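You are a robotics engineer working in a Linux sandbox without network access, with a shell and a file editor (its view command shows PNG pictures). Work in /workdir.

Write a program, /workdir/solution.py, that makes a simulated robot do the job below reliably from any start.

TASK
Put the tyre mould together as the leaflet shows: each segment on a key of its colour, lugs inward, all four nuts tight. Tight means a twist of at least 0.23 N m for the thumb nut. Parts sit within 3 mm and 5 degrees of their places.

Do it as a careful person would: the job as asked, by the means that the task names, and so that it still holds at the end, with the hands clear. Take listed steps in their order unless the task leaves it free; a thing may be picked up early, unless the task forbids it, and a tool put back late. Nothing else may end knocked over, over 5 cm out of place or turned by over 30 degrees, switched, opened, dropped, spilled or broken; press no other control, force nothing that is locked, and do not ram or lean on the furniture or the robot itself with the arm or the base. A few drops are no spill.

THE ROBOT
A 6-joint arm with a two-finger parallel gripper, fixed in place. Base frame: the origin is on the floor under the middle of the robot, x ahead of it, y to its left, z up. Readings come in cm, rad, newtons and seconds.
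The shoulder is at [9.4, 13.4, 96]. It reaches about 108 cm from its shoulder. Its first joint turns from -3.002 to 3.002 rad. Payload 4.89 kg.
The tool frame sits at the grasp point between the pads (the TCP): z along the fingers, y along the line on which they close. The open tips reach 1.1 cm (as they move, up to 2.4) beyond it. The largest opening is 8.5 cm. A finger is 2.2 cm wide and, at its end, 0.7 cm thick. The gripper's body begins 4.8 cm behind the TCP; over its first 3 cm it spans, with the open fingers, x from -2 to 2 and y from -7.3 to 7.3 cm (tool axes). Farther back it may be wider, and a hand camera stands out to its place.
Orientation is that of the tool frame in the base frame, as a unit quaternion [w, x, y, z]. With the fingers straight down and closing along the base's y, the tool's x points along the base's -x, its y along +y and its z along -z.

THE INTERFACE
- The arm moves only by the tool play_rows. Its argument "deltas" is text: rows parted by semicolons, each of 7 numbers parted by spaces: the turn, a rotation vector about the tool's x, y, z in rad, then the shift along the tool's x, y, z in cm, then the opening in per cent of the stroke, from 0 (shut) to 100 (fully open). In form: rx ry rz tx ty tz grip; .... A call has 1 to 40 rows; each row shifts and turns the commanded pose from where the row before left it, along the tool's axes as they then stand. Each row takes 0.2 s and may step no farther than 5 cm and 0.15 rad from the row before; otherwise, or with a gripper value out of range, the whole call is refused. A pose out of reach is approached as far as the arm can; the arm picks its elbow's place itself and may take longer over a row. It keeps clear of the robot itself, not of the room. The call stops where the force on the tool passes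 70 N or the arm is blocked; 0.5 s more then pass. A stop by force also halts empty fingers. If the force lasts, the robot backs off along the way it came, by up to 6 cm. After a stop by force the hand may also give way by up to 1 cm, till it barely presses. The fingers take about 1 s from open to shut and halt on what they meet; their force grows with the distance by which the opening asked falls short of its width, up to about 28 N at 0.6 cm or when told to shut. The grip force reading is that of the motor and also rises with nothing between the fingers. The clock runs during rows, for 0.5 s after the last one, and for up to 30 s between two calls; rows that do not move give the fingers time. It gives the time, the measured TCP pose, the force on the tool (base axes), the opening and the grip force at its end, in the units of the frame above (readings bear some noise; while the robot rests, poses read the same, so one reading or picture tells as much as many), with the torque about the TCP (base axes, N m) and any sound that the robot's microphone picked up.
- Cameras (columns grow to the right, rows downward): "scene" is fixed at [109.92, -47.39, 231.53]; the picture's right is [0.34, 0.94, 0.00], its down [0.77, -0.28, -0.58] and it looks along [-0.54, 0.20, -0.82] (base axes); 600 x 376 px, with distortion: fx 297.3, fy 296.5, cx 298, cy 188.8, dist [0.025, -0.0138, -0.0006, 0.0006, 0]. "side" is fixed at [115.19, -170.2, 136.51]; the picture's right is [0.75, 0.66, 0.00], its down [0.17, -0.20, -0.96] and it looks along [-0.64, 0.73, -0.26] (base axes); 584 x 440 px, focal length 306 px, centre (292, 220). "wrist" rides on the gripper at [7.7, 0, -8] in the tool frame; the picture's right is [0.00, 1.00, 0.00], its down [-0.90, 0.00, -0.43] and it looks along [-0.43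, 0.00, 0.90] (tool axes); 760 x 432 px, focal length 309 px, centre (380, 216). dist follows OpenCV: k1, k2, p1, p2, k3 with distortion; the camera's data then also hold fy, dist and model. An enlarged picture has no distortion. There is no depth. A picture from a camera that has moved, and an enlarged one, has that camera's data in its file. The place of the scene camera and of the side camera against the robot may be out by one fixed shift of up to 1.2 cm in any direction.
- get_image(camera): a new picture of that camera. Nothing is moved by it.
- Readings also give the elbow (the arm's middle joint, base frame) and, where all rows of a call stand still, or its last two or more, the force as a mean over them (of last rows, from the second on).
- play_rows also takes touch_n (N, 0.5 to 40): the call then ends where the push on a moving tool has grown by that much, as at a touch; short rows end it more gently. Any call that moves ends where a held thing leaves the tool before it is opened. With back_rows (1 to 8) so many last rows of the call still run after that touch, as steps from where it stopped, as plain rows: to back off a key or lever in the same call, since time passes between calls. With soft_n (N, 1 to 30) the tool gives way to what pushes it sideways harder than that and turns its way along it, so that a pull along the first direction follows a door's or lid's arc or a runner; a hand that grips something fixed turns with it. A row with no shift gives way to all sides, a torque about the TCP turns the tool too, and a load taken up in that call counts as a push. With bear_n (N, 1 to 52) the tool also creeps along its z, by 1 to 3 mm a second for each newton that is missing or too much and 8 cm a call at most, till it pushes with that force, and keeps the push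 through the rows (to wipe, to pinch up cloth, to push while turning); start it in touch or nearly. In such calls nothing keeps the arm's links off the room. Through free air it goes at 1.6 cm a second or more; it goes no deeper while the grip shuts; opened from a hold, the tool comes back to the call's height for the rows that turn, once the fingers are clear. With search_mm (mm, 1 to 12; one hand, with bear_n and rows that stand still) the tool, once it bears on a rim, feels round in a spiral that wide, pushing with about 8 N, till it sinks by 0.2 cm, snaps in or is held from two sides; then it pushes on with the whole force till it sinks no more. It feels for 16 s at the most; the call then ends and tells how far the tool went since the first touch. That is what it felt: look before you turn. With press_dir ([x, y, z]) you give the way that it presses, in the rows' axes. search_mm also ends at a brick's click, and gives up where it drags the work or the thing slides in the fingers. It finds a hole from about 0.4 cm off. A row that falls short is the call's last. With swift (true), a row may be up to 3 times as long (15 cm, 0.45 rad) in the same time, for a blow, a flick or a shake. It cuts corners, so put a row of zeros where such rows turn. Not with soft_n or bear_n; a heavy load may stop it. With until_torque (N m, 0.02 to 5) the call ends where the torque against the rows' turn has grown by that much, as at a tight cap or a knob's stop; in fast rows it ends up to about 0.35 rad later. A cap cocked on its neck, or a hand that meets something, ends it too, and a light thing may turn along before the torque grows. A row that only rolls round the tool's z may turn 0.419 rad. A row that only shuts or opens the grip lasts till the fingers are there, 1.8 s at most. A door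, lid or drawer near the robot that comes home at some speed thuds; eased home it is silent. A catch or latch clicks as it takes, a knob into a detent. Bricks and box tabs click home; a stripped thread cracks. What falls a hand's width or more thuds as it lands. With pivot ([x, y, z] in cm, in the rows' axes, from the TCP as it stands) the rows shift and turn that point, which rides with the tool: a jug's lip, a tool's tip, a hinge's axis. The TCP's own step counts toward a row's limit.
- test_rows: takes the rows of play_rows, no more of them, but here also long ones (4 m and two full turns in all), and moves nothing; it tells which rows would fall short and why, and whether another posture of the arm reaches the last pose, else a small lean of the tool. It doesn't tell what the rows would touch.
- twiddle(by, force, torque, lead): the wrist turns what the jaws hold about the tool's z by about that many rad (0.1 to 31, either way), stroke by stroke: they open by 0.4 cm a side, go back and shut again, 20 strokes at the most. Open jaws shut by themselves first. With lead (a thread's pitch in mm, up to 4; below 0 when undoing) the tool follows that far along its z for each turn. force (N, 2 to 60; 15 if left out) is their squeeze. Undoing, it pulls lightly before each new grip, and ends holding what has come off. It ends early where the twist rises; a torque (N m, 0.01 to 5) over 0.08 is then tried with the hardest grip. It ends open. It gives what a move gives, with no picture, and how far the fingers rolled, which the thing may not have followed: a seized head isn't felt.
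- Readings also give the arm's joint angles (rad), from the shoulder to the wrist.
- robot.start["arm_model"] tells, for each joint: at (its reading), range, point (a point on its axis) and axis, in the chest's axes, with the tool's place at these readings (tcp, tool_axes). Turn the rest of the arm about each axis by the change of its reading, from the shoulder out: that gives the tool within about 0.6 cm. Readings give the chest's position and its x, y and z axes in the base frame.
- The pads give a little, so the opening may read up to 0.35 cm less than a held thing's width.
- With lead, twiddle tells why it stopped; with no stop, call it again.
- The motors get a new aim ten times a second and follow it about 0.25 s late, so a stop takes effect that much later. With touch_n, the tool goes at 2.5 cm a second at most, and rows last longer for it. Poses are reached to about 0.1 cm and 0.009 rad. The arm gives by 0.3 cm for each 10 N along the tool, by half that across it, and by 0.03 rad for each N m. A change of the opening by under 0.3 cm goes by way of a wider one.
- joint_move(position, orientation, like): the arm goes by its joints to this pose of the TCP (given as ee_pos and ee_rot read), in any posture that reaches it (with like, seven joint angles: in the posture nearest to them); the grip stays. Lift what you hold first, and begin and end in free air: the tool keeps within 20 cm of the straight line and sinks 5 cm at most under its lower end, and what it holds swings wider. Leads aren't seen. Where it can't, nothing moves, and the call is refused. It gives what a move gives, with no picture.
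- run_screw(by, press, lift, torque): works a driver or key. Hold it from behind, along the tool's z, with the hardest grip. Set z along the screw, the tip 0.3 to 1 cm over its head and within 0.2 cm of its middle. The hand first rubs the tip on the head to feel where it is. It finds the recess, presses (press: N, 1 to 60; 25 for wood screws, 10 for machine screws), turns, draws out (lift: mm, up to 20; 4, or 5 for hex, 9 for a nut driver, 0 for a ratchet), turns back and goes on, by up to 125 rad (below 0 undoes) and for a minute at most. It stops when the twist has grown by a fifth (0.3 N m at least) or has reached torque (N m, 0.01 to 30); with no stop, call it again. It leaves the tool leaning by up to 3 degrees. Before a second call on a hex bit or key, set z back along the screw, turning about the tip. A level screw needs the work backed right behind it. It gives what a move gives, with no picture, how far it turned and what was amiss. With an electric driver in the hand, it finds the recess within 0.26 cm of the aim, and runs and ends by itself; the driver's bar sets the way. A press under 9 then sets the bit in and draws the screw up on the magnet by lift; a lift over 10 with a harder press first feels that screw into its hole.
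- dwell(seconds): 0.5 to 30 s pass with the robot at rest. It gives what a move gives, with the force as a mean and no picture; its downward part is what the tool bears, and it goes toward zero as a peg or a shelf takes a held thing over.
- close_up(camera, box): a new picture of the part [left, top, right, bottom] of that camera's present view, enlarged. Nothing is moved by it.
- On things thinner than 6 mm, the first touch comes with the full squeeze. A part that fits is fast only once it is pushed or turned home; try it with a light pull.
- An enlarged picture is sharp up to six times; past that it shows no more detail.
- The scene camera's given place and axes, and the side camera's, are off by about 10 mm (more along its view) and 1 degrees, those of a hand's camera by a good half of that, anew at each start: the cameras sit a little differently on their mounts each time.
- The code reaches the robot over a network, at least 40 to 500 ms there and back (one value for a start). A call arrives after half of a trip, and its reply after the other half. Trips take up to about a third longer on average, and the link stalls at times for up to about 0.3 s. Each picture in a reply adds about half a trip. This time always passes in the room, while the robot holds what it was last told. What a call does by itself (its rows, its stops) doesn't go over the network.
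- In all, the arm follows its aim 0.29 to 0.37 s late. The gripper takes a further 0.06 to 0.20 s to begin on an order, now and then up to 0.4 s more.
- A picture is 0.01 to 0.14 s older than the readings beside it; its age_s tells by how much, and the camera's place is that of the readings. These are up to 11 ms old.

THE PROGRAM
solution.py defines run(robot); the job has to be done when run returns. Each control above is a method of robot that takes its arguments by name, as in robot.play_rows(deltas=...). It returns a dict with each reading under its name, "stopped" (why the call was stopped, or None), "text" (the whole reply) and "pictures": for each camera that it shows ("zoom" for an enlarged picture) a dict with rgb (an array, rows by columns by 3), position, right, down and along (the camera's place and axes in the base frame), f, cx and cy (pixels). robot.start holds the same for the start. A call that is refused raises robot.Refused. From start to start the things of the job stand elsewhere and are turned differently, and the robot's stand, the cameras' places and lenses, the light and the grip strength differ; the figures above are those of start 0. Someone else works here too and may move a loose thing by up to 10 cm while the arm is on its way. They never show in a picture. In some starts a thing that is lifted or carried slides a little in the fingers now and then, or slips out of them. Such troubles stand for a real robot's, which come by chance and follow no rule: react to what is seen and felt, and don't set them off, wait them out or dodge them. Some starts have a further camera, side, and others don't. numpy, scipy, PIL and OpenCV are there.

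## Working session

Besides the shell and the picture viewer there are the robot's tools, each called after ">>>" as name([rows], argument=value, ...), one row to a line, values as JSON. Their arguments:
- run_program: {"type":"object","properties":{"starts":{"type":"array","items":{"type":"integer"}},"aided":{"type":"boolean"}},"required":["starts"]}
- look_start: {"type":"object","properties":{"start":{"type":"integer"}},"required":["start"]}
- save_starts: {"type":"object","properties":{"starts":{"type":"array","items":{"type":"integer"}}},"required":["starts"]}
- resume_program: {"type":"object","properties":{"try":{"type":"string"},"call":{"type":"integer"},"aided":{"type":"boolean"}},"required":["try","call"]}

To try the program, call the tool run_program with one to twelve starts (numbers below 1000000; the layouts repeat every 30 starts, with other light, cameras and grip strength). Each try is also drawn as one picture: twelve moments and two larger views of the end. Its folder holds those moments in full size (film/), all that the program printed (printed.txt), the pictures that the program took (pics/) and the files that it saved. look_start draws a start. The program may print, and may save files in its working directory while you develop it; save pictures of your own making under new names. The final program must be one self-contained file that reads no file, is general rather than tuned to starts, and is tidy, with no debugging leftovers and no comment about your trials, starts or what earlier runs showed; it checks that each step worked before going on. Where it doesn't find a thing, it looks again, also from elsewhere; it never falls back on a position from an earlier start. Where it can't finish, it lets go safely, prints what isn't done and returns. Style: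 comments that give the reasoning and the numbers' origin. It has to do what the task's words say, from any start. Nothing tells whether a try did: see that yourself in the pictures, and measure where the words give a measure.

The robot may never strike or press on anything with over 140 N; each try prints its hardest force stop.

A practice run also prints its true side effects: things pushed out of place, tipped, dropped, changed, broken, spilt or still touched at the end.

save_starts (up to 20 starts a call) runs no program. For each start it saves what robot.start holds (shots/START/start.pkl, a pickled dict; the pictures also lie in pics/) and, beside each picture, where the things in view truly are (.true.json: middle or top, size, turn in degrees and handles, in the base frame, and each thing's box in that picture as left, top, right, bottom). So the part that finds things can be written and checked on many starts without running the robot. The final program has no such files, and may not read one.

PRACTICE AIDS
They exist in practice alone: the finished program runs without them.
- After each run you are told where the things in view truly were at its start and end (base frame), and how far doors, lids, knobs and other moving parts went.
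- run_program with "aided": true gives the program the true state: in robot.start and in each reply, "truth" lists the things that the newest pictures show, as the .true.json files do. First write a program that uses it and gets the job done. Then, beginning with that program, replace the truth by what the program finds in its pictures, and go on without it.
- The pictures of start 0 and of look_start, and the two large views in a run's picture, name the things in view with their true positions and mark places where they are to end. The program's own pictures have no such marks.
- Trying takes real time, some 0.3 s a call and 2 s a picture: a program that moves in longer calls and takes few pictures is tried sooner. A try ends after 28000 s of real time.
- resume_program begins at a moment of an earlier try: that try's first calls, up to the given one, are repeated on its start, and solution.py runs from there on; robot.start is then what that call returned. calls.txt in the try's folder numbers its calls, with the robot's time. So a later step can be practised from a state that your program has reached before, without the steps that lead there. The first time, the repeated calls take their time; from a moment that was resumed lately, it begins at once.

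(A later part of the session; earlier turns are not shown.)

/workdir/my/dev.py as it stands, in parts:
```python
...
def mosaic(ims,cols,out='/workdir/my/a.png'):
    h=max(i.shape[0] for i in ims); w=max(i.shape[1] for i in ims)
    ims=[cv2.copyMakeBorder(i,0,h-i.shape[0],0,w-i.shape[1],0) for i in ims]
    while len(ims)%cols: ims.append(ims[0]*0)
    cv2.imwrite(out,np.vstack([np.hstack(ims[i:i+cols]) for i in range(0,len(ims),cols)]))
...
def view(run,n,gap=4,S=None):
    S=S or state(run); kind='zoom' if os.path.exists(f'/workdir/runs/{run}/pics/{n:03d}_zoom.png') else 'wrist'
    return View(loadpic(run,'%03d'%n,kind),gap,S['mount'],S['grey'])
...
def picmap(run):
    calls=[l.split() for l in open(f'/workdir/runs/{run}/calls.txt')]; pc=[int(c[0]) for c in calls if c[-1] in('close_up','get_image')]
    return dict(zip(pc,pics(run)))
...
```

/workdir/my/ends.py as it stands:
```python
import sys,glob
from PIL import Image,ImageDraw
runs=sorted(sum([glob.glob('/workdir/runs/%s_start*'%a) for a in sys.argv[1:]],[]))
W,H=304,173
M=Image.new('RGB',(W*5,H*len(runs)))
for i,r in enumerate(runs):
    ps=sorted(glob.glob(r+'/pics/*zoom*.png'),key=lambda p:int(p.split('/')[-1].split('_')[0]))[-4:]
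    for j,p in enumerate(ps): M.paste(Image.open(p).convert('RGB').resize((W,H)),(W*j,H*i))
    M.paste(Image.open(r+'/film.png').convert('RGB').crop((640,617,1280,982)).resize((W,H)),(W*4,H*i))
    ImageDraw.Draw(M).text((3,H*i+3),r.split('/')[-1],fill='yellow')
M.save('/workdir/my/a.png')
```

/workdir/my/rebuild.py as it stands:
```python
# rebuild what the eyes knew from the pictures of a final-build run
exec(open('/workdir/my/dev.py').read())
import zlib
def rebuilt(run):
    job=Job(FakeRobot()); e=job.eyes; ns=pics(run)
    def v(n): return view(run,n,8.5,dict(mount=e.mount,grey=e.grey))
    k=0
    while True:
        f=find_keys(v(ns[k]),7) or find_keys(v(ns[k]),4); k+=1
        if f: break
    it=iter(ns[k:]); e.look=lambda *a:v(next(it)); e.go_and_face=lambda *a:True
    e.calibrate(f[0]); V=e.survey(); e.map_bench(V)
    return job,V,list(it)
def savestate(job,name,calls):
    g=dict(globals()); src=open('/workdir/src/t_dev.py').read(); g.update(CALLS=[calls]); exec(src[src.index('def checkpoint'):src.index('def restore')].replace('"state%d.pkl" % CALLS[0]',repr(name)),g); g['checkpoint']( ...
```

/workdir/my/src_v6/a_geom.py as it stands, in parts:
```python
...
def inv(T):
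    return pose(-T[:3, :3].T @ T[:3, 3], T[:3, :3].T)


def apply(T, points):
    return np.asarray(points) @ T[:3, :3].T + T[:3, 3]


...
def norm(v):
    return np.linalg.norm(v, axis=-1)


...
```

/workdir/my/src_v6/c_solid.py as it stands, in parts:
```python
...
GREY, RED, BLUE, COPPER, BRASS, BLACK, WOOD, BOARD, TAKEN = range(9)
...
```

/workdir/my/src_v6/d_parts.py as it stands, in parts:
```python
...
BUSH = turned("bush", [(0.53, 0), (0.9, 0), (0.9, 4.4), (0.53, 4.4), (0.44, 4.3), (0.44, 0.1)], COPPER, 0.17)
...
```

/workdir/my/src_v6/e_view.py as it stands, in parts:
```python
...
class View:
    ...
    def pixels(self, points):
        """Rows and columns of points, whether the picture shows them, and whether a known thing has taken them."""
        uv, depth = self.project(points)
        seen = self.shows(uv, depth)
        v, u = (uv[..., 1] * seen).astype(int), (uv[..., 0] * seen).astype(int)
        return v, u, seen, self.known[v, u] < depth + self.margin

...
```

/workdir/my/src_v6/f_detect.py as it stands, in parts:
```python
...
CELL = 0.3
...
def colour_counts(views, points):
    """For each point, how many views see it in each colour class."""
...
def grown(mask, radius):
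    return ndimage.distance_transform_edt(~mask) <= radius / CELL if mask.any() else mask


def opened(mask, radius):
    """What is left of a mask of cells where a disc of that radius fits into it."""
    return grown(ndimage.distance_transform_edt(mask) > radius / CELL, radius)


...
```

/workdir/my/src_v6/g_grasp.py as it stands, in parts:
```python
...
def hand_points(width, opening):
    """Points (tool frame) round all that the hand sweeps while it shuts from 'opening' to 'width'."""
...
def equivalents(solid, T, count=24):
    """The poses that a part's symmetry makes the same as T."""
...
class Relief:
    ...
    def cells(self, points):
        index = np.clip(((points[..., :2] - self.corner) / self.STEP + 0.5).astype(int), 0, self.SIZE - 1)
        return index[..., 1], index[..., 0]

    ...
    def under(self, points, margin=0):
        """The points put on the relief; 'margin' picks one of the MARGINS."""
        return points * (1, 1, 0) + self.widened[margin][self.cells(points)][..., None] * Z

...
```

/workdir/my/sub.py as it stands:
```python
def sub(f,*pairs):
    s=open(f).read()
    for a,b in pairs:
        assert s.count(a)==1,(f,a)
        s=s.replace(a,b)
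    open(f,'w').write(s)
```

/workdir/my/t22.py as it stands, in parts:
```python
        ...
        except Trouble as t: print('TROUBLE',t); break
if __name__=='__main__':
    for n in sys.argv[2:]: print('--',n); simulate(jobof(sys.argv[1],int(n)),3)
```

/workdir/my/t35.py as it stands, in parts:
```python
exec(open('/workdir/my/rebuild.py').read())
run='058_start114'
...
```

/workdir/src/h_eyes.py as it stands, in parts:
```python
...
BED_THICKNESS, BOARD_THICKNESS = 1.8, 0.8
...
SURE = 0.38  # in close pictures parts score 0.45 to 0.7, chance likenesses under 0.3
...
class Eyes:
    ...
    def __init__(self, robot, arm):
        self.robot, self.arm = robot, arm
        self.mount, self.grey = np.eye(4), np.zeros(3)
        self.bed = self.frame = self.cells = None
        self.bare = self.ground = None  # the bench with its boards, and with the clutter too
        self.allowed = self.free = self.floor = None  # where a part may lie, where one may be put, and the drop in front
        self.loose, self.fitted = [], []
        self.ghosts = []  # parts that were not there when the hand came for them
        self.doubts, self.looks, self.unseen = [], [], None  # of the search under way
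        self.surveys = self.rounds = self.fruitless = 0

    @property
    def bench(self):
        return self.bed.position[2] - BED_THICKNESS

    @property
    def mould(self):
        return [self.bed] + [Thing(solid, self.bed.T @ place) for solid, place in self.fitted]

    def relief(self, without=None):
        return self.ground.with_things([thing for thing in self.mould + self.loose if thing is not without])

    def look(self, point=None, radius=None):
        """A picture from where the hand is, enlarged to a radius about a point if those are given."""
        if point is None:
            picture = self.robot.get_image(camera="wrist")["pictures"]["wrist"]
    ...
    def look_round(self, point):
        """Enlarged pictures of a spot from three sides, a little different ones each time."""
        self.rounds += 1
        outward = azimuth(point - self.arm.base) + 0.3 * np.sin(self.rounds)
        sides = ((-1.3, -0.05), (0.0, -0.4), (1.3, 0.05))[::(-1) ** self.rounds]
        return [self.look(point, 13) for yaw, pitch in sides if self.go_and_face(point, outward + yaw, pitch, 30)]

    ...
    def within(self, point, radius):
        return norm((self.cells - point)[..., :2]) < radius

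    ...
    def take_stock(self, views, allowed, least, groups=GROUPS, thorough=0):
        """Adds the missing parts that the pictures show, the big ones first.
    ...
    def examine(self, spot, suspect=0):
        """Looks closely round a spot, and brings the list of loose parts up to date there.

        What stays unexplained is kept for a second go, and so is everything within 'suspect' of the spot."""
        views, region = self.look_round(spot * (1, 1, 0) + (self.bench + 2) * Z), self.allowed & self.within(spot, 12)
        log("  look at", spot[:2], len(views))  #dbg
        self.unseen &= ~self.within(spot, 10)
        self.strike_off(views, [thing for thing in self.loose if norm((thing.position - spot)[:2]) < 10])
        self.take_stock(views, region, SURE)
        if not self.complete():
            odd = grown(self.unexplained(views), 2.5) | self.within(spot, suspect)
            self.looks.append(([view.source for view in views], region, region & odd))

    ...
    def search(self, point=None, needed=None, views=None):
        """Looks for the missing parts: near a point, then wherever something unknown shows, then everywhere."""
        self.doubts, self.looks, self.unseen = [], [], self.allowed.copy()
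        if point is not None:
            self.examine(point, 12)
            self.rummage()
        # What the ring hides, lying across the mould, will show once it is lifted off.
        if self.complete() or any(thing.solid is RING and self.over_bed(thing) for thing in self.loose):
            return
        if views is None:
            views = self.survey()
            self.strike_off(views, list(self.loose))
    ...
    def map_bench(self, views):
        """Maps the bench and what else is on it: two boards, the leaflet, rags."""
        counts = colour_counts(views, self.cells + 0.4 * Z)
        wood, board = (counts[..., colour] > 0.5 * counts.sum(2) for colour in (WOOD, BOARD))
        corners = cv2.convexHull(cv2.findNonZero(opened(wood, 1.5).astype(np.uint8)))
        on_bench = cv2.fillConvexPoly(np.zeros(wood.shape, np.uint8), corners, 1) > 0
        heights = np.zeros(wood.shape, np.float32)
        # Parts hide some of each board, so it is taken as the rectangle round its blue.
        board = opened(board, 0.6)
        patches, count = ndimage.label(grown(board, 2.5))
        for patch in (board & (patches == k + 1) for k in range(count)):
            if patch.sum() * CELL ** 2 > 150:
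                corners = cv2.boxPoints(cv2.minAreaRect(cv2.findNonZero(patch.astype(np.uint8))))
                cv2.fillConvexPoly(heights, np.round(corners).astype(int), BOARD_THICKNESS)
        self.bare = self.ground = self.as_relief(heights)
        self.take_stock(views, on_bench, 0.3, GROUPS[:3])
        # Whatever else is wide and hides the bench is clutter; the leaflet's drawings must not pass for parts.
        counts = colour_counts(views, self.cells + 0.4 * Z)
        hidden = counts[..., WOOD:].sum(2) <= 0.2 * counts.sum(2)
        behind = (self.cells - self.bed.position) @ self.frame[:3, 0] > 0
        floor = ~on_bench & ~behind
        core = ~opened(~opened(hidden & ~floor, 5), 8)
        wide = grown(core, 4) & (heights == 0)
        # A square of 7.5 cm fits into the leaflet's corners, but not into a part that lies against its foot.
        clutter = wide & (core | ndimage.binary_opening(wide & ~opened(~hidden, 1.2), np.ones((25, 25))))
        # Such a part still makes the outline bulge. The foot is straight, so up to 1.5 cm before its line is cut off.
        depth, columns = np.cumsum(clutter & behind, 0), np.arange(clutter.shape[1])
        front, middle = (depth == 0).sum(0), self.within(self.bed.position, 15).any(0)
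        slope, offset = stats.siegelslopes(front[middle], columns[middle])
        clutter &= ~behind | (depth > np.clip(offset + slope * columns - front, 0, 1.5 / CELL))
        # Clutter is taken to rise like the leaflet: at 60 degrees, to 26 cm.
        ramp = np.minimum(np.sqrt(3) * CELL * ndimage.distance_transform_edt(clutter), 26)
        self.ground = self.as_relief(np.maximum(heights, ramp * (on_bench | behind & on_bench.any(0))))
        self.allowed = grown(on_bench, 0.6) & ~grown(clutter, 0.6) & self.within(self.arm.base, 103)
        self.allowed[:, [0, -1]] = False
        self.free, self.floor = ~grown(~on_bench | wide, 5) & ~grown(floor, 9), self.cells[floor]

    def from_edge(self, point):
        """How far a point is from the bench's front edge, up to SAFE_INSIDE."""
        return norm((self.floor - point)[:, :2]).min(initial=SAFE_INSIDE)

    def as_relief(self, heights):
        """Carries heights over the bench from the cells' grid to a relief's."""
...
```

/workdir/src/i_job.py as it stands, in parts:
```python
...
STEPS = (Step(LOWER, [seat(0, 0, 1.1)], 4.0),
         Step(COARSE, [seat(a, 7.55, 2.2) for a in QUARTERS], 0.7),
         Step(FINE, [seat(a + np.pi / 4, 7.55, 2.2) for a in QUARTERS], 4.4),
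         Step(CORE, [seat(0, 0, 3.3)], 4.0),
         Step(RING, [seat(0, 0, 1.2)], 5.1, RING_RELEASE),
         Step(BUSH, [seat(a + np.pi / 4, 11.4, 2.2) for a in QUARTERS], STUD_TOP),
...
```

```bash
cd /workdir && mkdir -p my/src_v7 && cp src/* my/src_v7/ && cat > my/e1.py <<'EOF'
exec(open('/workdir/my/sub.py').read())
sub('/workdir/src/h_eyes.py',
('''        self.bare = self.ground = None  # the bench with its boards, and with the clutter too
''','''        self.bare = self.ground = None  # the bench with its boards, and with the clutter too
        self.on_bench = self.hidden = None  # the cells of the bench, and those where no picture has shown it
'''),
('''        views, region = self.look_round(spot * (1, 1, 0) + (self.bench + 2) * Z), self.allowed & self.within(spot, 12)
''','''        views = self.look_round(spot * (1, 1, 0) + (self.bench + 2) * Z)
        # Seen from other sides, the bench shows where the leaflet hid it, and a part that stands there comes loose from it.
        self.hidden &= ~opened(colour_counts(views, self.cells + 0.4 * Z)[..., WOOD] > 0, 1.2)
        self.map_clutter()
        region = self.allowed & self.within(spot, 12)
'''),
('''        self.doubts, self.looks, self.unseen = [], [], self.allowed.copy()
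''','''        self.doubts, self.looks, self.unseen = [], [], self.allowed.copy()
'''))
s=open('/workdir/src/h_eyes.py').read()
a=s.index("        # Whatever else is wide and hides the bench is clutter"); b=s.index("    def from_edge")
s=s[:a]+'''        counts = colour_counts(views, self.cells + 0.4 * Z)
        floor = ~on_bench & ~self.behind
        self.on_bench, self.hidden = on_bench, (counts[..., WOOD:].sum(2) <= 0.2 * counts.sum(2)) & ~floor
        wide = self.map_clutter()
        self.free, self.floor = ~grown(~on_bench | wide, 5) & ~grown(floor, 9), self.cells[floor]

    def map_clutter(self):
        """Whatever is wide and hides the bench is clutter; the leaflet's drawings must not pass for parts.

        Returns the cells in and round it."""
        heights = self.bare.under(self.cells)[..., 2] - self.bench
        core = ~opened(~opened(self.hidden, 5), 8)
        wide = grown(core, 4) & (heights < BOARD_THICKNESS / 2)
        # A square of 7.5 cm fits into the leaflet's corners, but not into a part that lies against its foot.
        clutter = wide & (core | ndimage.binary_opening(wide & ~opened(~self.hidden, 1.2), np.ones((25, 25))))
        # Such a part still makes the outline bulge. The foot is straight, so up to 1.5 cm before its line is cut off.
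        depth, columns = np.cumsum(clutter & self.behind, 0), np.arange(clutter.shape[1])
        front, middle = (depth == 0).sum(0), self.within(self.bed.position, 15).any(0)
        slope, offset = stats.siegelslopes(front[middle], columns[middle])
        clutter &= ~self.behind | (depth > np.clip(offset + slope * columns - front, 0, 1.5 / CELL))
        # Clutter is taken to rise like the leaflet: at 60 degrees from its foot, to 26 cm, with upright ends.
        run = np.maximum(ndimage.distance_transform_edt(clutter), np.cumsum(clutter & self.behind, 0) * clutter)
        ramp = np.minimum(np.sqrt(3) * CELL * run, 26)
        self.ground = self.as_relief(np.maximum(heights, ramp * (self.on_bench | self.behind & self.on_bench.any(0))))
        self.allowed = grown(self.on_bench, 0.6) & ~grown(clutter, 0.6) & self.within(self.arm.base, 103)
        self.allowed[:, [0, -1]] = False
        return wide

'''+s[b:]
s=s.replace('''    def relief(self, without=None):
''','''    @property
    def behind(self):
        """The cells that are farther from the bench's front than the bed's middle is."""
        return apply(inv(self.frame), self.cells)[..., 0] > 0

    def relief(self, without=None):
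''')
open('/workdir/src/h_eyes.py','w').write(s)
EOF
python3 my/e1.py && diff my/src_v7/h_eyes.py src/h_eyes.py | head -100; ls -d runs/*start1[01][0-9] | tr '\n' ' '; sed -n 1,12p runs/058_start114/calls.txt; sed -n 36,70p runs/058_start114/calls.txt
```

```text
46a47
>         self.on_bench = self.hidden = None  # the cells of the bench, and those where no picture has shown it
60a62,66
>     @property
>     def behind(self):
>         """The cells that are farther from the bench's front than the bed's middle is."""
>         return apply(inv(self.frame), self.cells)[..., 0] > 0
> 
243c249,253
<         views, region = self.look_round(spot * (1, 1, 0) + (self.bench + 2) * Z), self.allowed & self.within(spot, 12)
---
>         views = self.look_round(spot * (1, 1, 0) + (self.bench + 2) * Z)
>         # Seen from other sides, the bench shows where the leaflet hid it, and a part that stands there comes loose from it.
>         self.hidden &= ~opened(colour_counts(views, self.cells + 0.4 * Z)[..., WOOD] > 0, 1.2)
>         self.map_clutter()
>         region = self.allowed & self.within(spot, 12)
339d348
<         # Whatever else is wide and hides the bench is clutter; the leaflet's drawings must not pass for parts.
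341,345c350,361
<         hidden = counts[..., WOOD:].sum(2) <= 0.2 * counts.sum(2)
<         behind = (self.cells - self.bed.position) @ self.frame[:3, 0] > 0
<         floor = ~on_bench & ~behind
<         core = ~opened(~opened(hidden & ~floor, 5), 8)
<         wide = grown(core, 4) & (heights == 0)
---
>         floor = ~on_bench & ~self.behind
>         self.on_bench, self.hidden = on_bench, (counts[..., WOOD:].sum(2) <= 0.2 * counts.sum(2)) & ~floor
>         wide = self.map_clutter()
>         self.free, self.floor = ~grown(~on_bench | wide, 5) & ~grown(floor, 9), self.cells[floor]
> 
>     def map_clutter(self):
>         """Whatever is wide and hides the bench is clutter; the leaflet's drawings must not pass for parts.
> 
>         Returns the cells in and round it."""
>         heights = self.bare.under(self.cells)[..., 2] - self.bench
>         core = ~opened(~opened(self.hidden, 5), 8)
>         wide = grown(core, 4) & (heights < BOARD_THICKNESS / 2)
347c363
<         clutter = wide & (core | ndimage.binary_opening(wide & ~opened(~hidden, 1.2), np.ones((25, 25))))
---
>         clutter = wide & (core | ndimage.binary_opening(wide & ~opened(~self.hidden, 1.2), np.ones((25, 25))))
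349c365
<         depth, columns = np.cumsum(clutter & behind, 0), np.arange(clutter.shape[1])
---
>         depth, columns = np.cumsum(clutter & self.behind, 0), np.arange(clutter.shape[1])
352,356c368,373
<         clutter &= ~behind | (depth > np.clip(offset + slope * columns - front, 0, 1.5 / CELL))
<         # Clutter is taken to rise like the leaflet: at 60 degrees, to 26 cm.
<         ramp = np.minimum(np.sqrt(3) * CELL * ndimage.distance_transform_edt(clutter), 26)
<         self.ground = self.as_relief(np.maximum(heights, ramp * (on_bench | behind & on_bench.any(0))))
<         self.allowed = grown(on_bench, 0.6) & ~grown(clutter, 0.6) & self.within(self.arm.base, 103)
---
>         clutter &= ~self.behind | (depth > np.clip(offset + slope * columns - front, 0, 1.5 / CELL))
>         # Clutter is taken to rise like the leaflet: at 60 degrees from its foot, to 26 cm, with upright ends.
>         run = np.maximum(ndimage.distance_transform_edt(clutter), np.cumsum(clutter & self.behind, 0) * clutter)
>         ramp = np.minimum(np.sqrt(3) * CELL * run, 26)
>         self.ground = self.as_relief(np.maximum(heights, ramp * (self.on_bench | self.behind & self.on_bench.any(0))))
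>         self.allowed = grown(self.on_bench, 0.6) & ~grown(clutter, 0.6) & self.within(self.arm.base, 103)
358c375
<         self.free, self.floor = ~grown(~on_bench | wide, 5) & ~grown(floor, 9), self.cells[floor]
---
>         return wide
runs/045_start100 runs/045_start101 runs/045_start102 runs/045_start103 runs/045_start104 runs/045_start105 runs/046_start106 runs/046_start107 runs/046_start108 runs/046_start109 runs/046_start110 runs/046_start111 runs/048_start111 runs/049_start111 runs/050_start111 runs/051_start111 runs/052_start111 runs/053_start111 runs/054_start111 runs/055_start111 runs/056_start111 runs/057_start111 runs/058_start112 runs/058_start113 runs/058_start114 runs/058_start115 runs/058_start116 runs/058_start117 1 3.9 s play_rows
2 4.3 s get_image
3 7.2 s play_rows
4 7.3 s get_image
5 7.5 s test_rows
6 9.9 s play_rows
7 10.1 s close_up
8 10.3 s test_rows
9 12.7 s play_rows
10 12.8 s close_up
11 13.0 s test_rows
12 15.0 s play_rows
36 33.2 s play_rows
37 33.3 s get_image
38 33.5 s test_rows
39 35.5 s play_rows
40 35.6 s get_image
41 50.7 s test_rows
42 52.9 s play_rows
43 53.0 s close_up
44 53.2 s test_rows
45 55.4 s play_rows
46 55.6 s close_up
47 55.8 s test_rows
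48 57.9 s play_rows
49 58.0 s close_up
50 68.9 s test_rows
51 70.8 s play_rows
52 70.9 s close_up
53 71.2 s test_rows
54 73.1 s play_rows
55 73.2 s close_up
56 73.4 s test_rows
57 75.4 s play_rows
58 75.5 s close_up
59 79.6 s test_rows
60 81.4 s play_rows
61 81.5 s close_up
62 81.7 s test_rows
63 83.9 s play_rows
64 84.0 s close_up
65 84.2 s test_rows
66 86.4 s play_rows
67 86.5 s close_up
68 93.7 s test_rows
69 95.6 s play_rows
70 95.7 s close_up
```

```bash
cd /workdir && cat > my/t36.py <<'EOF'
exec(open('/workdir/my/rebuild.py').read())
log=lambda *a:None
def triples(run):
    calls=[l.split() for l in open(f'/workdir/runs/{run}/calls.txt')]; kinds=[c[-1] for c in calls]; m=picmap(run); out=[];i=40
    while i<len(calls)-9:
        if kinds[i:i+9]==['test_rows','play_rows','close_up']*3 and float(calls[i+8][1])-float(calls[i][1])<14:
            out.append([(int(calls[i+k][0]),m[int(calls[i+k][0])]) for k in (2,5,8)]); i+=9
        else: i+=1
    return out
if __name__=='__main__':
  for run in sys.argv[1:]:
    job,V,rest=rebuilt(run); e=job.eyes; S=dict(mount=e.mount,grey=e.grey)
    a0=e.allowed.copy(); T=triples(run); t0=time.time()
    for tr in T:
        views=[view(run,n,8.5,S) for c,n in tr]
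        e.hidden &= ~opened(colour_counts(views, e.cells + 0.4 * Z)[..., WOOD] > 0, 1.2); e.map_clutter()
    hm=e.ground.under(e.cells)[...,2]-e.bench
    im=np.dstack([e.hidden*150,np.clip(hm*9,0,255),(e.allowed&~a0)*255+(a0&~e.allowed)*0]).astype(np.uint8); im[a0&~e.allowed]=255
    im=np.ascontiguousarray(im[130:]); cv2.putText(im,f'{run} {len(T)} looks',(3,14),0,.45,(0,255,255),1)
    cv2.imwrite(f'/tmp/cl_{run}.png',im); print(run,len(T),'%.2f s each'%((time.time()-t0)/max(len(T),1)),flush=True)
EOF
export OMP_NUM_THREADS=1 OPENBLAS_NUM_THREADS=1; (python3 my/t36.py 045_start10{0..5} 046_start10{6..8} &  python3 my/t36.py 046_start109 046_start11{0,1} 058_start11{2..7}; wait) && python3 -c "
exec(open('/workdir/my/dev.py').read())
mosaic([cv2.copyMakeBorder(cv2.imread(f),2,2,2,2,0,value=(255,255,255)) for f in sorted(glob.glob('/tmp/cl_*.png'))],3)"
```

```text
045_start100 11 0.23 s each
046_start109 19 0.23 s each
046_start110 9 0.23 s each
045_start101 42 0.22 s each
045_start102 13 0.23 s each
046_start111 53 0.22 s each
058_start112 12 0.24 s each
045_start103 15 0.25 s each
045_start104 17 0.23 s each
058_start113 15 0.22 s each
045_start105 10 0.23 s each
046_start106 15 0.23 s each
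058_start114 122 0.21 s each
046_start107 16 0.23 s each
058_start115 11 0.22 s each
046_start108 17 0.22 s each
058_start116 12 0.22 s each
058_start117 12 0.22 s each
```

View /workdir/my/a.png

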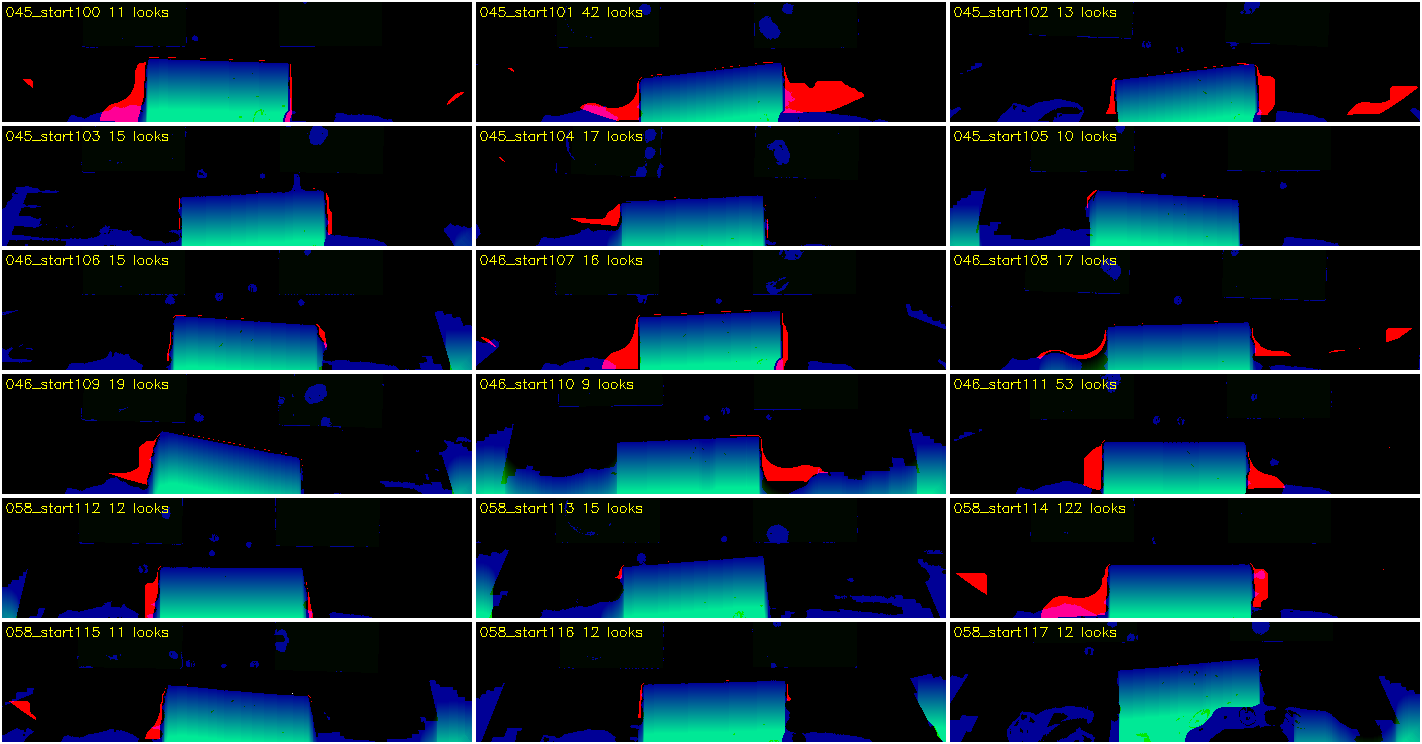

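```bash
cd /workdir && cat > my/t37.py <<'EOF'
__name__='x'
exec(open('/workdir/my/t36.py').read())
run='058_start117'; job,V,rest=rebuilt(run); e=job.eyes
hm=e.ground.under(e.cells)[...,2]-e.bench
im0=np.dstack([e.hidden*150,np.clip(hm*9,0,255),e.allowed*100]).astype(np.uint8)
log=print
run='058_start114'; job,V,rest=rebuilt(run); e=job.eyes; S=dict(mount=e.mount,grey=e.grey)
p=np.array([43.2,77.5,76.2])
e.doubts,e.looks,e.unseen=[],[],e.allowed.copy()
for tr in triples(run):
    views=[view(run,n,8.5,S) for c,n in tr]
    e.hidden &= ~opened(colour_counts(views, e.cells + 0.4 * Z)[..., WOOD] > 0, 1.2); e.map_clutter()
    n=sum(v.pixels(p[None])[2][0] for v in views)
    print(tr[0][0],'sees',n,'allowed',e.allowed[e.within(p,.6)].mean())
    if n>=2:
        e.take_stock(views,e.allowed&e.within(p,12),SURE,((BUSH,),))
        if any(t.solid is BUSH and norm(t.position-p)<1 for t in e.loose): break
b=[t for t in e.loose if t.solid is BUSH and norm(t.position-p)<1][0]
step=STEPS[5]; places=[e.bed.T@pl for pl in step.places]
goals=[T@step.release for place in places[:1] for T in equivalents(BUSH,place) if T[2,2]>0]
plan=job.plan(b,goals,True); tool=plan.part@plan.grasp.tool
print('cost',plan.cost,'tool in bench frame\n',inv(e.frame)@tool)
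hm=e.ground.under(e.cells)[...,2]-e.bench
im=np.dstack([e.hidden*150,np.clip(hm*9,0,255),e.allowed*100]).astype(np.uint8)
P=apply(inv(e.frame)@tool,hand_points(plan.grasp.width,plan.opening))
for q in P:
    if q[2]<26: im[int((q[0]+36)/CELL),int((q[1]+69)/CELL)]=255
cv2.imwrite('/workdir/my/a.png',cv2.resize(np.vstack([im0,im]),None,fx=2,fy=2,interpolation=0))
EOF
python3 my/t37.py
```

```text
  found closing ring [70.671 22.174 76.104] tilt 0 score 0.43 
  found upper plate [21.99  71.573 76.819] tilt 0 score 0.40 
  found lower plate [70.658 22.184 76.059] tilt 2 score 0.46 
43 sees 0 allowed 0.0
52 sees 1 allowed 0.0
61 sees 0 allowed 0.0
70 sees 0 allowed 0.0
79 sees 0 allowed 0.0
88 sees 0 allowed 0.0
97 sees 0 allowed 0.0
106 sees 0 allowed 0.0
115 sees 0 allowed 0.0
124 sees 0 allowed 0.0
133 sees 0 allowed 0.0
142 sees 0 allowed 0.0
151 sees 3 allowed 1.0
  found bush [43.252 77.499 76.278] tilt 0 score 0.58 
cost 4.013403142013264 tool in bench frame
 [[-0.382  0.924  0.005 25.578]
 [ 0.924  0.382 -0.007 24.085]
 [-0.008  0.002 -1.     5.166]
 [ 0.     0.     0.     1.   ]]
```

View /workdir/my/a.png

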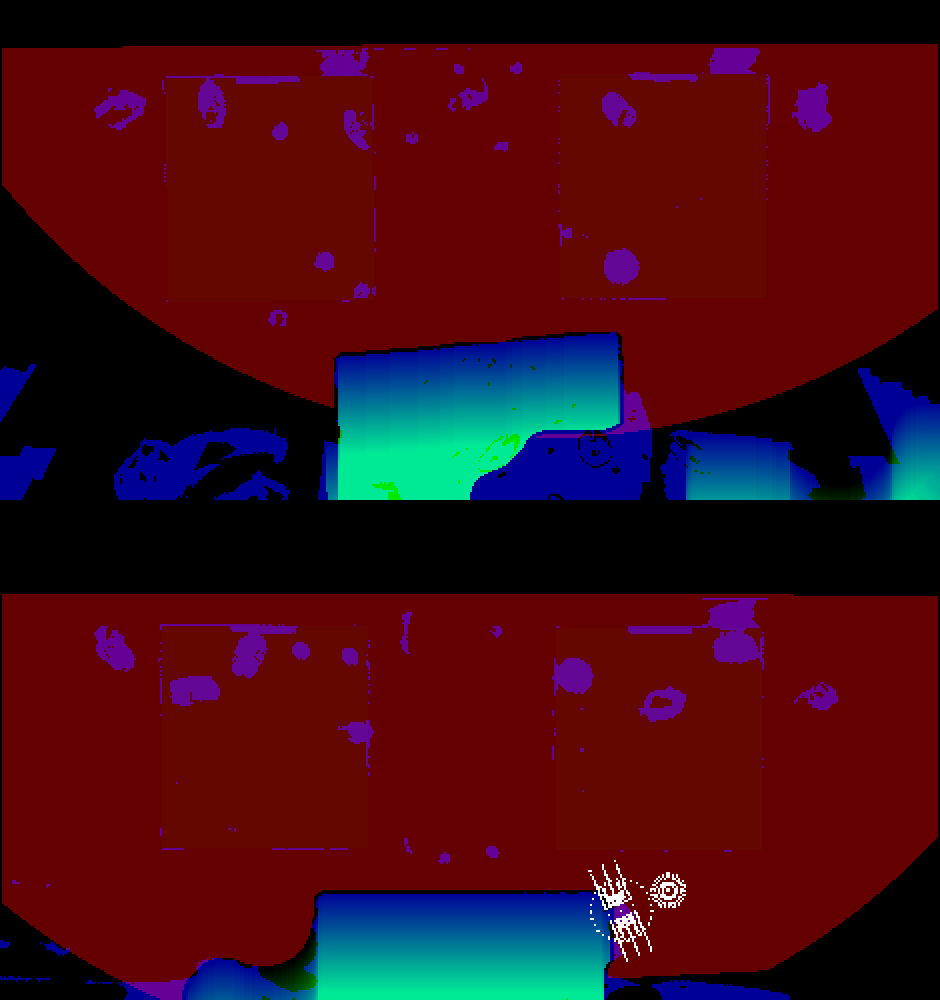

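```bash
cd /workdir && python3 - <<'EOF'
exec(open('/workdir/my/sub.py').read())
sub('/workdir/src/h_eyes.py',
('''        self.doubts, self.looks, self.unseen = [], [], self.allowed.copy()
''','''        self.doubts, self.looks, self.unseen = [], [], np.ones_like(self.allowed)
'''),
('''        # Seen from other sides, the bench shows where the leaflet hid it, and a part that stands there comes loose from it.
''','''        # From other sides the bench shows where the leaflet hid it, so that a part beside it no longer counts as clutter.
'''))
EOF
python3 my/build.py final && cp solution.py my/final_v3.py && python3 -m pyflakes solution.py 2>/dev/null; python3 -c "import ast;ast.parse(open('solution.py').read())" && diff my/final_v2.py solution.py; grep -n "dbg\|log(\|checkpoint\|open(" solution.py | head
```

```text
988a989
>         self.on_bench = self.hidden = None  # the cells of the bench, and those where no picture has shown it
1002a1004,1008
>     @property
>     def behind(self):
>         """The cells that are farther from the bench's front than the bed's middle is."""
>         return apply(inv(self.frame), self.cells)[..., 0] > 0
> 
1180c1186,1190
<         views, region = self.look_round(spot * (1, 1, 0) + (self.bench + 2) * Z), self.allowed & self.within(spot, 12)
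---
>         views = self.look_round(spot * (1, 1, 0) + (self.bench + 2) * Z)
>         # From other sides the bench shows where the leaflet hid it, so that a part beside it no longer counts as clutter.
>         self.hidden &= ~opened(colour_counts(views, self.cells + 0.4 * Z)[..., WOOD] > 0, 1.2)
>         self.map_clutter()
>         region = self.allowed & self.within(spot, 12)
1206c1216
<         self.doubts, self.looks, self.unseen = [], [], self.allowed.copy()
---
>         self.doubts, self.looks, self.unseen = [], [], np.ones_like(self.allowed)
1275d1284
<         # Whatever else is wide and hides the bench is clutter; the leaflet's drawings must not pass for parts.
1277,1281c1286,1297
<         hidden = counts[..., WOOD:].sum(2) <= 0.2 * counts.sum(2)
<         behind = (self.cells - self.bed.position) @ self.frame[:3, 0] > 0
<         floor = ~on_bench & ~behind
<         core = ~opened(~opened(hidden & ~floor, 5), 8)
<         wide = grown(core, 4) & (heights == 0)
---
>         floor = ~on_bench & ~self.behind
>         self.on_bench, self.hidden = on_bench, (counts[..., WOOD:].sum(2) <= 0.2 * counts.sum(2)) & ~floor
>         wide = self.map_clutter()
>         self.free, self.floor = ~grown(~on_bench | wide, 5) & ~grown(floor, 9), self.cells[floor]
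> 
>     def map_clutter(self):
>         """Whatever is wide and hides the bench is clutter; the leaflet's drawings must not pass for parts.
> 
>         Returns the cells in and round it."""
>         heights = self.bare.under(self.cells)[..., 2] - self.bench
>         core = ~opened(~opened(self.hidden, 5), 8)
>         wide = grown(core, 4) & (heights < BOARD_THICKNESS / 2)
1283c1299
<         clutter = wide & (core | ndimage.binary_opening(wide & ~opened(~hidden, 1.2), np.ones((25, 25))))
---
>         clutter = wide & (core | ndimage.binary_opening(wide & ~opened(~self.hidden, 1.2), np.ones((25, 25))))
1285c1301
<         depth, columns = np.cumsum(clutter & behind, 0), np.arange(clutter.shape[1])
---
>         depth, columns = np.cumsum(clutter & self.behind, 0), np.arange(clutter.shape[1])
1288,1292c1304,1309
<         clutter &= ~behind | (depth > np.clip(offset + slope * columns - front, 0, 1.5 / CELL))
<         # Clutter is taken to rise like the leaflet: at 60 degrees, to 26 cm.
<         ramp = np.minimum(np.sqrt(3) * CELL * ndimage.distance_transform_edt(clutter), 26)
<         self.ground = self.as_relief(np.maximum(heights, ramp * (on_bench | behind & on_bench.any(0))))
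<         self.allowed = grown(on_bench, 0.6) & ~grown(clutter, 0.6) & self.within(self.arm.base, 103)
---
>         clutter &= ~self.behind | (depth > np.clip(offset + slope * columns - front, 0, 1.5 / CELL))
>         # Clutter is taken to rise like the leaflet: at 60 degrees from its foot, to 26 cm, with upright ends.
>         run = np.maximum(ndimage.distance_transform_edt(clutter), np.cumsum(clutter & self.behind, 0) * clutter)
>         ramp = np.minimum(np.sqrt(3) * CELL * run, 26)
>         self.ground = self.as_relief(np.maximum(heights, ramp * (self.on_bench | self.behind & self.on_bench.any(0))))
>         self.allowed = grown(self.on_bench, 0.6) & ~grown(clutter, 0.6) & self.within(self.arm.base, 103)
1294c1311
<         self.free, self.floor = ~grown(~on_bench | wide, 5) & ~grown(floor, 9), self.cells[floor]
---
>         return wide
365:        key = (fineness, *np.round(np.append(unit(eye), np.log(norm(eye)) / 4) * fineness))
468:    logs = np.log(rgb + 10)
```

>>> run_program(starts=[114,118,119,120,121,122])

```text
start 114: the program ran to its end; ended at 1822 s after 830 calls; force stops 0; side effects: none; picture: runs/059_start114/film.png
truly, at the start (base frame, cm): keyed bed middle [42.4, 42.4, 78.4], turned -45.0 degrees; lower sidewall plate middle [70.7, 22.2, 75.9], turned -45.0 degrees; bead core middle [23.4, 47.2, 75.9], turned 89.0 degrees; closing ring middle [70.7, 22.2, 76.0], turned -45.0 degrees; upper sidewall plate middle [22.1, 71.6, 76.7], turned -45.0 degrees; coarse tread segment middle [16.9, 59.0, 77.0], turned -35.0 degrees; fine tread segment middle [69.4, -3.4, 76.2], turned 75.0 degrees; coarse tread segment middle [0.5, 74.9, 76.2], turned -7.0 degrees; fine tread segment middle [64.9, 8.4, 77.0],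 turned -45.0 degrees; coarse tread segment middle [3.4, 61.1, 77.0], turned -45.0 degrees; fine tread segment middle [36.0, 26.0, 76.2], turned -139.0 degrees; coarse tread segment middle [0.3, 57.4, 76.2], turned 140.0 degrees; fine tread segment middle [55.7, 10.6, 77.0], turned 17.0 degrees; distance bush middle [43.2, 77.5, 76.2], turned -143.0 degrees; distance bush middle [50.8, 57.6, 76.2], turned -29.0 degrees; distance bush middle [56.6, 53.2, 76.2], turned 90.0 degrees
truly, at the end (base frame, cm): keyed bed middle [42.4, 42.4, 78.4], turned -45.0 degrees; lower sidewall plate middle [42.4, 42.4, 76.9], turned -35.0 degrees; bead core middle [42.4, 42.5, 79.1], turned 45.0 degrees; closing ring middle [42.4, 42.5, 77.0], turned -31.0 degrees; upper sidewall plate middle [42.5, 42.4, 81.5], turned -45.0 degrees; coarse tread segment middle [37.4, 47.5, 78.0], turned 45.0 degrees; fine tread segment middle [35.3, 42.4, 78.0], turned 90.0 degrees; coarse tread segment middle [47.6, 47.6, 78.0], turned -45.0 degrees; coarse tread segment middle [47.5, 37.4, 78.0], turned -135.0 degrees; fine tread segment middle [49.6, 42.5, 78.0], turned -90.0 degrees; coarse tread segment middle [37.3, 37.3, 78.0], turned 135.0 degrees; fine tread segment middle [42.4, 35.3, 78.0], turned -180.0 degrees; distance bush middle [31.0, 42.4, 78.0], turned -110.0 degrees; distance bush middle [42.4, 53.9, 78.0], turned 7.0 degrees; distance bush middle [53.8, 42.4, 78.0], turned 70.0 degrees; distance bush middle [42.4, 31.1, 78.0], turned 142.0 degrees
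The mould is together, and all four nuts are tight.

start 118: the program ran to its end; ended at 1790 s after 835 calls; force stops 0; side effects: none; picture: runs/059_start118/film.png
truly, at the start (base frame, cm): keyed bed middle [46.5, 47.7, 78.4], turned -46.0 degrees; lower sidewall plate middle [74.2, 25.7, 75.9], turned -45.0 degrees; bead core middle [28.9, 41.2, 75.1], turned 0.0 degrees; closing ring middle [74.2, 25.7, 76.0], turned -45.0 degrees; upper sidewall plate middle [29.1, 78.9, 76.7], turned 164.0 degrees; coarse tread segment middle [8.8, 84.2, 76.2], turned -51.0 degrees; fine tread segment middle [61.7, 18.7, 77.0], turned -45.0 degrees; coarse tread segment middle [17.1, 59.4, 77.0], turned 134.0 degrees; fine tread segment middle [68.4, 12.0, 77.0], turned -45.0 degrees; coarse tread segment middle [7.0, 64.7, 77.0], turned -45.0 degrees; fine tread segment middle [56.3, 13.0, 77.0], turned 164.0 degrees; coarse tread segment middle [2.1, 75.3, 76.2], turned -41.0 degrees; fine tread segment middle [75.7, 5.4, 76.2], turned -168.0 degrees; distance bush middle [44.9, 65.8, 77.0], turned 34.0 degrees; distance bush middle [15.3, 50.0, 76.2], turned 59.0 degrees; distance bush middle [26.1, 57.9, 77.0], turned -33.0 degrees
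truly, at the end (base frame, cm): keyed bed middle [46.5, 47.7, 78.4], turned -46.0 degrees; lower sidewall plate middle [46.5, 47.7, 76.9], turned -30.0 degrees; bead core middle [46.5, 47.7, 79.1], turned 26.0 degrees; closing ring middle [46.5, 47.8, 77.0], turned -18.0 degrees; upper sidewall plate middle [46.5, 47.7, 81.5], turned -136.0 degrees; coarse tread segment middle [51.7, 52.7, 78.0], turned -46.0 degrees; fine tread segment middle [46.7, 54.8, 78.0], turned -1.0 degrees; coarse tread segment middle [41.5, 52.9, 78.0], turned 43.0 degrees; fine tread segment middle [53.7, 47.6, 78.0], turned -91.0 degrees; coarse tread segment middle [41.3, 42.8, 78.0], turned 134.0 degrees; fine tread segment middle [39.4, 47.9, 78.0], turned 89.0 degrees; coarse tread segment middle [51.5, 42.5, 78.0], turned -137.0 degrees; fine tread segment middle [46.3, 40.5, 78.0], turned 178.0 degrees; distance bush middle [57.9, 47.4, 78.0], turned -9.0 degrees; distance bush middle [46.3, 36.3, 78.0], turned 51.0 degrees; distance bush middle [35.1, 47.9, 78.0], turned -85.0 degrees
The mould is together, and all four nuts are tight.

start 119: the program ran to its end; ended at 2030 s after 913 calls; force stops 0; side effects: none; picture: runs/059_start119/film.png
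truly, at the start (base frame, cm): keyed bed middle [42.4, 35.4, 78.4], turned -45.0 degrees; lower sidewall plate middle [71.7, 16.0, 75.9], turned -43.0 degrees; bead core middle [20.4, 44.1, 75.9], turned 28.0 degrees; closing ring middle [71.7, 16.0, 76.0], turned -43.0 degrees; upper sidewall plate middle [28.0, 69.6, 76.4], turned 121.0 degrees; coarse tread segment middle [2.7, 60.0, 76.9], turned -8.0 degrees; fine tread segment middle [59.3, 8.6, 77.0], turned -43.0 degrees; coarse tread segment middle [-0.7, 50.6, 76.2], turned -43.0 degrees; fine tread segment middle [57.1, 26.8, 77.0], turned -98.0 degrees; coarse tread segment middle [22.5, 28.9, 75.6], turned 33.0 degrees; fine tread segment middle [51.1, 7.2, 77.0], turned 114.0 degrees; coarse tread segment middle [10.2, 47.4, 77.0], turned -45.0 degrees; fine tread segment middle [58.9, -7.0, 75.6], turned 131.0 degrees; distance bush middle [59.4, 44.4, 76.2], turned -19.0 degrees; distance bush middle [8.9, 40.5, 76.2], turned -86.0 degrees; distance bush middle [44.3, 54.4, 76.2], turned 47.0 degrees
truly, at the end (base frame, cm): keyed bed middle [42.4, 35.4, 78.4], turned -45.0 degrees; lower sidewall plate middle [42.4, 35.4, 76.9], turned -45.0 degrees; bead core middle [42.5, 35.4, 79.1], turned 22.0 degrees; closing ring middle [42.5, 35.4, 77.0], turned -23.0 degrees; upper sidewall plate middle [42.4, 35.3, 81.5], turned 45.0 degrees; coarse tread segment middle [47.5, 30.3, 78.0], turned -135.0 degrees; fine tread segment middle [42.4, 42.6, 78.0], turned 0.0 degrees; coarse tread segment middle [47.5, 40.5, 78.0], turned -45.0 degrees; fine tread segment middle [49.6, 35.4, 78.0], turned -90.0 degrees; coarse tread segment middle [37.4, 30.3, 78.0], turned 135.0 degrees; fine tread segment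 middle [42.5, 28.2, 78.0], turned -180.0 degrees; coarse tread segment middle [37.3, 40.4, 78.0], turned 45.0 degrees; fine tread segment middle [35.3, 35.3, 78.0], turned 90.0 degrees; distance bush middle [42.4, 24.0, 78.0], turned -82.0 degrees; distance bush middle [31.0, 35.4, 78.0], turned -143.0 degrees; distance bush middle [42.4, 46.7, 78.0], turned 75.0 degrees
Trouble: the coarse segment slipped out
Trouble: the coarse segment slipped out
Trouble: the bush slipped out
The mould is together, and all four nuts are tight.

start 120: the program ran to its end; ended at 2133 s after 809 calls; force stops 0; side effects: none; picture: runs/059_start120/film.png
truly, at the start (base frame, cm): keyed bed middle [60.1, 38.9, 78.4], turned -45.0 degrees; lower sidewall plate middle [88.4, 18.7, 75.9], turned -45.0 degrees; bead core middle [49.9, 63.1, 75.9], turned 132.0 degrees; closing ring middle [88.4, 18.7, 76.0], turned -45.0 degrees; upper sidewall plate middle [41.0, 74.9, 76.6], turned 42.0 degrees; coarse tread segment middle [18.2, 70.1, 76.2], turned 3.0 degrees; fine tread segment middle [68.8, 12.5, 77.0], turned 74.0 degrees; coarse tread segment middle [41.2, 51.0, 77.0], turned -27.0 degrees; fine tread segment middle [82.6, 4.9, 77.0], turned -45.0 degrees; coarse tread segment middle [21.6, 50.7, 76.7], turned -174.0 degrees; fine tread segment middle [81.6, -6.0, 76.7], turned 139.0 degrees; coarse tread segment middle [29.8, 43.4, 76.8], turned -136.0 degrees; fine tread segment middle [96.2, 6.3, 76.2], turned -123.0 degrees; distance bush middle [58.5, 59.0, 77.0], turned -98.0 degrees; distance bush middle [58.1, 67.2, 76.2], turned 114.0 degrees; distance bush middle [32.3, 65.8, 77.0], turned 140.0 degrees
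truly, at the end (base frame, cm): keyed bed middle [60.1, 38.9, 78.4], turned -45.0 degrees; lower sidewall plate middle [60.1, 38.9, 76.9], turned -44.0 degrees; bead core middle [60.1, 38.9, 79.1], turned 75.0 degrees; closing ring middle [60.2, 38.8, 77.0], turned -31.0 degrees; upper sidewall plate middle [60.1, 38.9, 81.5], turned 45.0 degrees; coarse tread segment middle [65.2, 43.9, 78.0], turned -45.0 degrees; fine tread segment middle [60.1, 31.7, 78.0], turned -180.0 degrees; coarse tread segment middle [55.0, 44.0, 78.0], turned 45.0 degrees; fine tread segment middle [67.3, 38.9, 78.0], turned -90.0 degrees; coarse tread segment middle [55.0, 33.8, 78.0], turned 135.0 degrees; fine tread segment middle [52.9, 38.9, 78.0], turned 90.0 degrees; coarse tread segment middle [65.2, 33.8, 78.0], turned -135.0 degrees; fine tread segment middle [60.1, 46.0, 78.0], turned 0.0 degrees; distance bush middle [60.1, 50.3, 78.0], turned -65.0 degrees; distance bush middle [48.7, 38.9, 78.0], turned 82.0 degrees; distance bush middle [60.1, 27.5, 78.0], turned 8.0 degrees
Trouble: the lower plate slipped out
The mould is together, and all four nuts are tight.

start 121: the program ran to its end; ended at 1848 s after 774 calls; force stops 0; side effects: none; picture: runs/059_start121/film.png
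truly, at the start (base frame, cm): keyed bed middle [54.3, 31.2, 78.4], turned -45.0 degrees; lower sidewall plate middle [81.3, 11.6, 75.9], turned -45.0 degrees; bead core middle [21.1, 38.1, 75.7], turned 116.0 degrees; closing ring middle [81.3, 11.6, 76.0], turned -45.0 degrees; upper sidewall plate middle [32.7, 61.0, 76.7], turned -45.0 degrees; coarse tread segment middle [16.8, 49.2, 77.0], turned 92.0 degrees; fine tread segment middle [59.1, 4.9, 77.0], turned 97.0 degrees; coarse tread segment middle [15.3, 72.1, 76.2], turned 177.0 degrees; fine tread segment middle [75.5, -2.2, 77.0], turned -45.0 degrees; coarse tread segment middle [7.7, 63.7, 76.2], turned -56.0 degrees; fine tread segment middle [63.5, -2.2, 77.0], turned -125.0 degrees; coarse tread segment middle [25.1, 46.6, 77.0], turned 19.0 degrees; fine tread segment middle [72.7, -9.0, 77.0], turned 143.0 degrees; distance bush middle [38.8, 26.8, 76.2], turned -7.0 degrees; thumb nut middle [75.2, 32.5, 75.8], turned -69.0 degrees; thumb nut middle [47.8, 12.3, 75.0], turned -122.0 degrees
truly, at the end (base frame, cm): keyed bed middle [54.3, 31.2, 78.4], turned -45.0 degrees; lower sidewall plate middle [54.3, 31.2, 76.9], turned -38.0 degrees; bead core middle [54.3, 31.2, 79.1], turned 116.0 degrees; closing ring middle [54.3, 31.2, 77.0], turned -18.0 degrees; upper sidewall plate middle [54.3, 31.3, 81.5], turned -45.0 degrees; coarse tread segment middle [59.3, 26.1, 78.0], turned -136.0 degrees; fine tread segment middle [54.2, 24.1, 78.0], turned 180.0 degrees; coarse tread segment middle [49.2, 26.2, 78.0], turned 134.0 degrees; fine tread segment middle [61.4, 31.2, 78.0], turned -90.0 degrees; coarse tread segment middle [59.4, 36.3, 78.0], turned -45.0 degrees; fine tread segment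 middle [54.4, 38.4, 78.0], turned 0.0 degrees; coarse tread segment middle [49.3, 36.3, 78.0], turned 45.0 degrees; fine tread segment middle [47.2, 31.3, 78.0], turned 89.0 degrees; distance bush middle [54.3, 42.6, 78.0], turned 7.0 degrees; distance bush middle [42.9, 31.3, 78.0], turned -78.0 degrees; distance bush middle [54.2, 19.8, 78.0], turned 53.0 degrees
The mould is together, and all four nuts are tight.

start 122: the program ran to its end; ended at 1947 s after 822 calls; force stops 0; side effects: none; picture: runs/059_start122/film.png
truly, at the start (base frame, cm): keyed bed middle [53.0, 53.0, 78.4], turned -45.0 degrees; lower sidewall plate middle [81.1, 31.8, 75.9], turned -46.0 degrees; bead core middle [32.9, 65.7, 75.9], turned -51.0 degrees; closing ring middle [81.1, 31.8, 76.0], turned -46.0 degrees; upper sidewall plate middle [36.1, 90.3, 76.6], turned -77.0 degrees; coarse tread segment middle [11.3, 88.4, 76.2], turned -163.0 degrees; fine tread segment middle [79.4, 12.5, 76.7], turned -31.0 degrees; coarse tread segment middle [27.0, 71.4, 77.0], turned -46.0 degrees; fine tread segment middle [57.4, 28.4, 77.0], turned 125.0 degrees; coarse tread segment middle [14.2, 72.0, 77.0], turned -157.0 degrees; fine tread segment middle [68.3, 21.8, 77.0], turned 148.0 degrees; coarse tread segment middle [20.1, 66.0, 77.0], turned -94.0 degrees; fine tread segment middle [69.8, 46.8, 77.0], turned 134.0 degrees; distance bush middle [21.6, 82.8, 77.0], turned -147.0 degrees; distance bush middle [39.9, 60.2, 77.0], turned -164.0 degrees; distance bush middle [20.9, 75.6, 77.0], turned -81.0 degrees
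truly, at the end (base frame, cm): keyed bed middle [53.0, 53.0, 78.4], turned -45.0 degrees; lower sidewall plate middle [53.0, 53.0, 76.9], turned -16.0 degrees; bead core middle [53.0, 53.1, 79.1], turned -90.0 degrees; closing ring middle [53.0, 53.1, 77.0], turned -24.0 degrees; upper sidewall plate middle [53.0, 53.0, 81.5], turned -45.0 degrees; coarse tread segment middle [58.2, 58.1, 78.0], turned -45.0 degrees; fine tread segment middle [53.1, 60.2, 78.0], turned 0.0 degrees; coarse tread segment middle [48.0, 58.1, 78.0], turned 45.0 degrees; fine tread segment middle [45.9, 53.1, 78.0], turned 90.0 degrees; coarse tread segment middle [47.9, 48.0, 78.0], turned 135.0 degrees; fine tread segment middle [53.0, 45.9, 78.0], turned -180.0 degrees; coarse tread segment middle [58.1, 48.0, 78.0], turned -135.0 degrees; fine tread segment middle [60.2, 53.0, 78.0], turned -90.0 degrees; distance bush middle [64.4, 53.0, 78.0], turned 143.0 degrees; distance bush middle [41.6, 53.0, 78.0], turned 154.0 degrees; distance bush middle [53.1, 41.6, 78.0], turned -96.0 degrees
Trouble: the fingers did not close on the coarse segment
Trouble: the fine segment slipped out
Trouble: the bush slipped out
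The mould is together, and all four nuts are tight.
```

```bash
cd /workdir && cmp solution.py my/final_v3.py && cmp solution.py runs/059_start118/solution.py && python3 my/ends.py 059 && ls runs | tail -7
```

```text
058_start117
059_start114
059_start118
059_start119
059_start120
059_start121
059_start122
```

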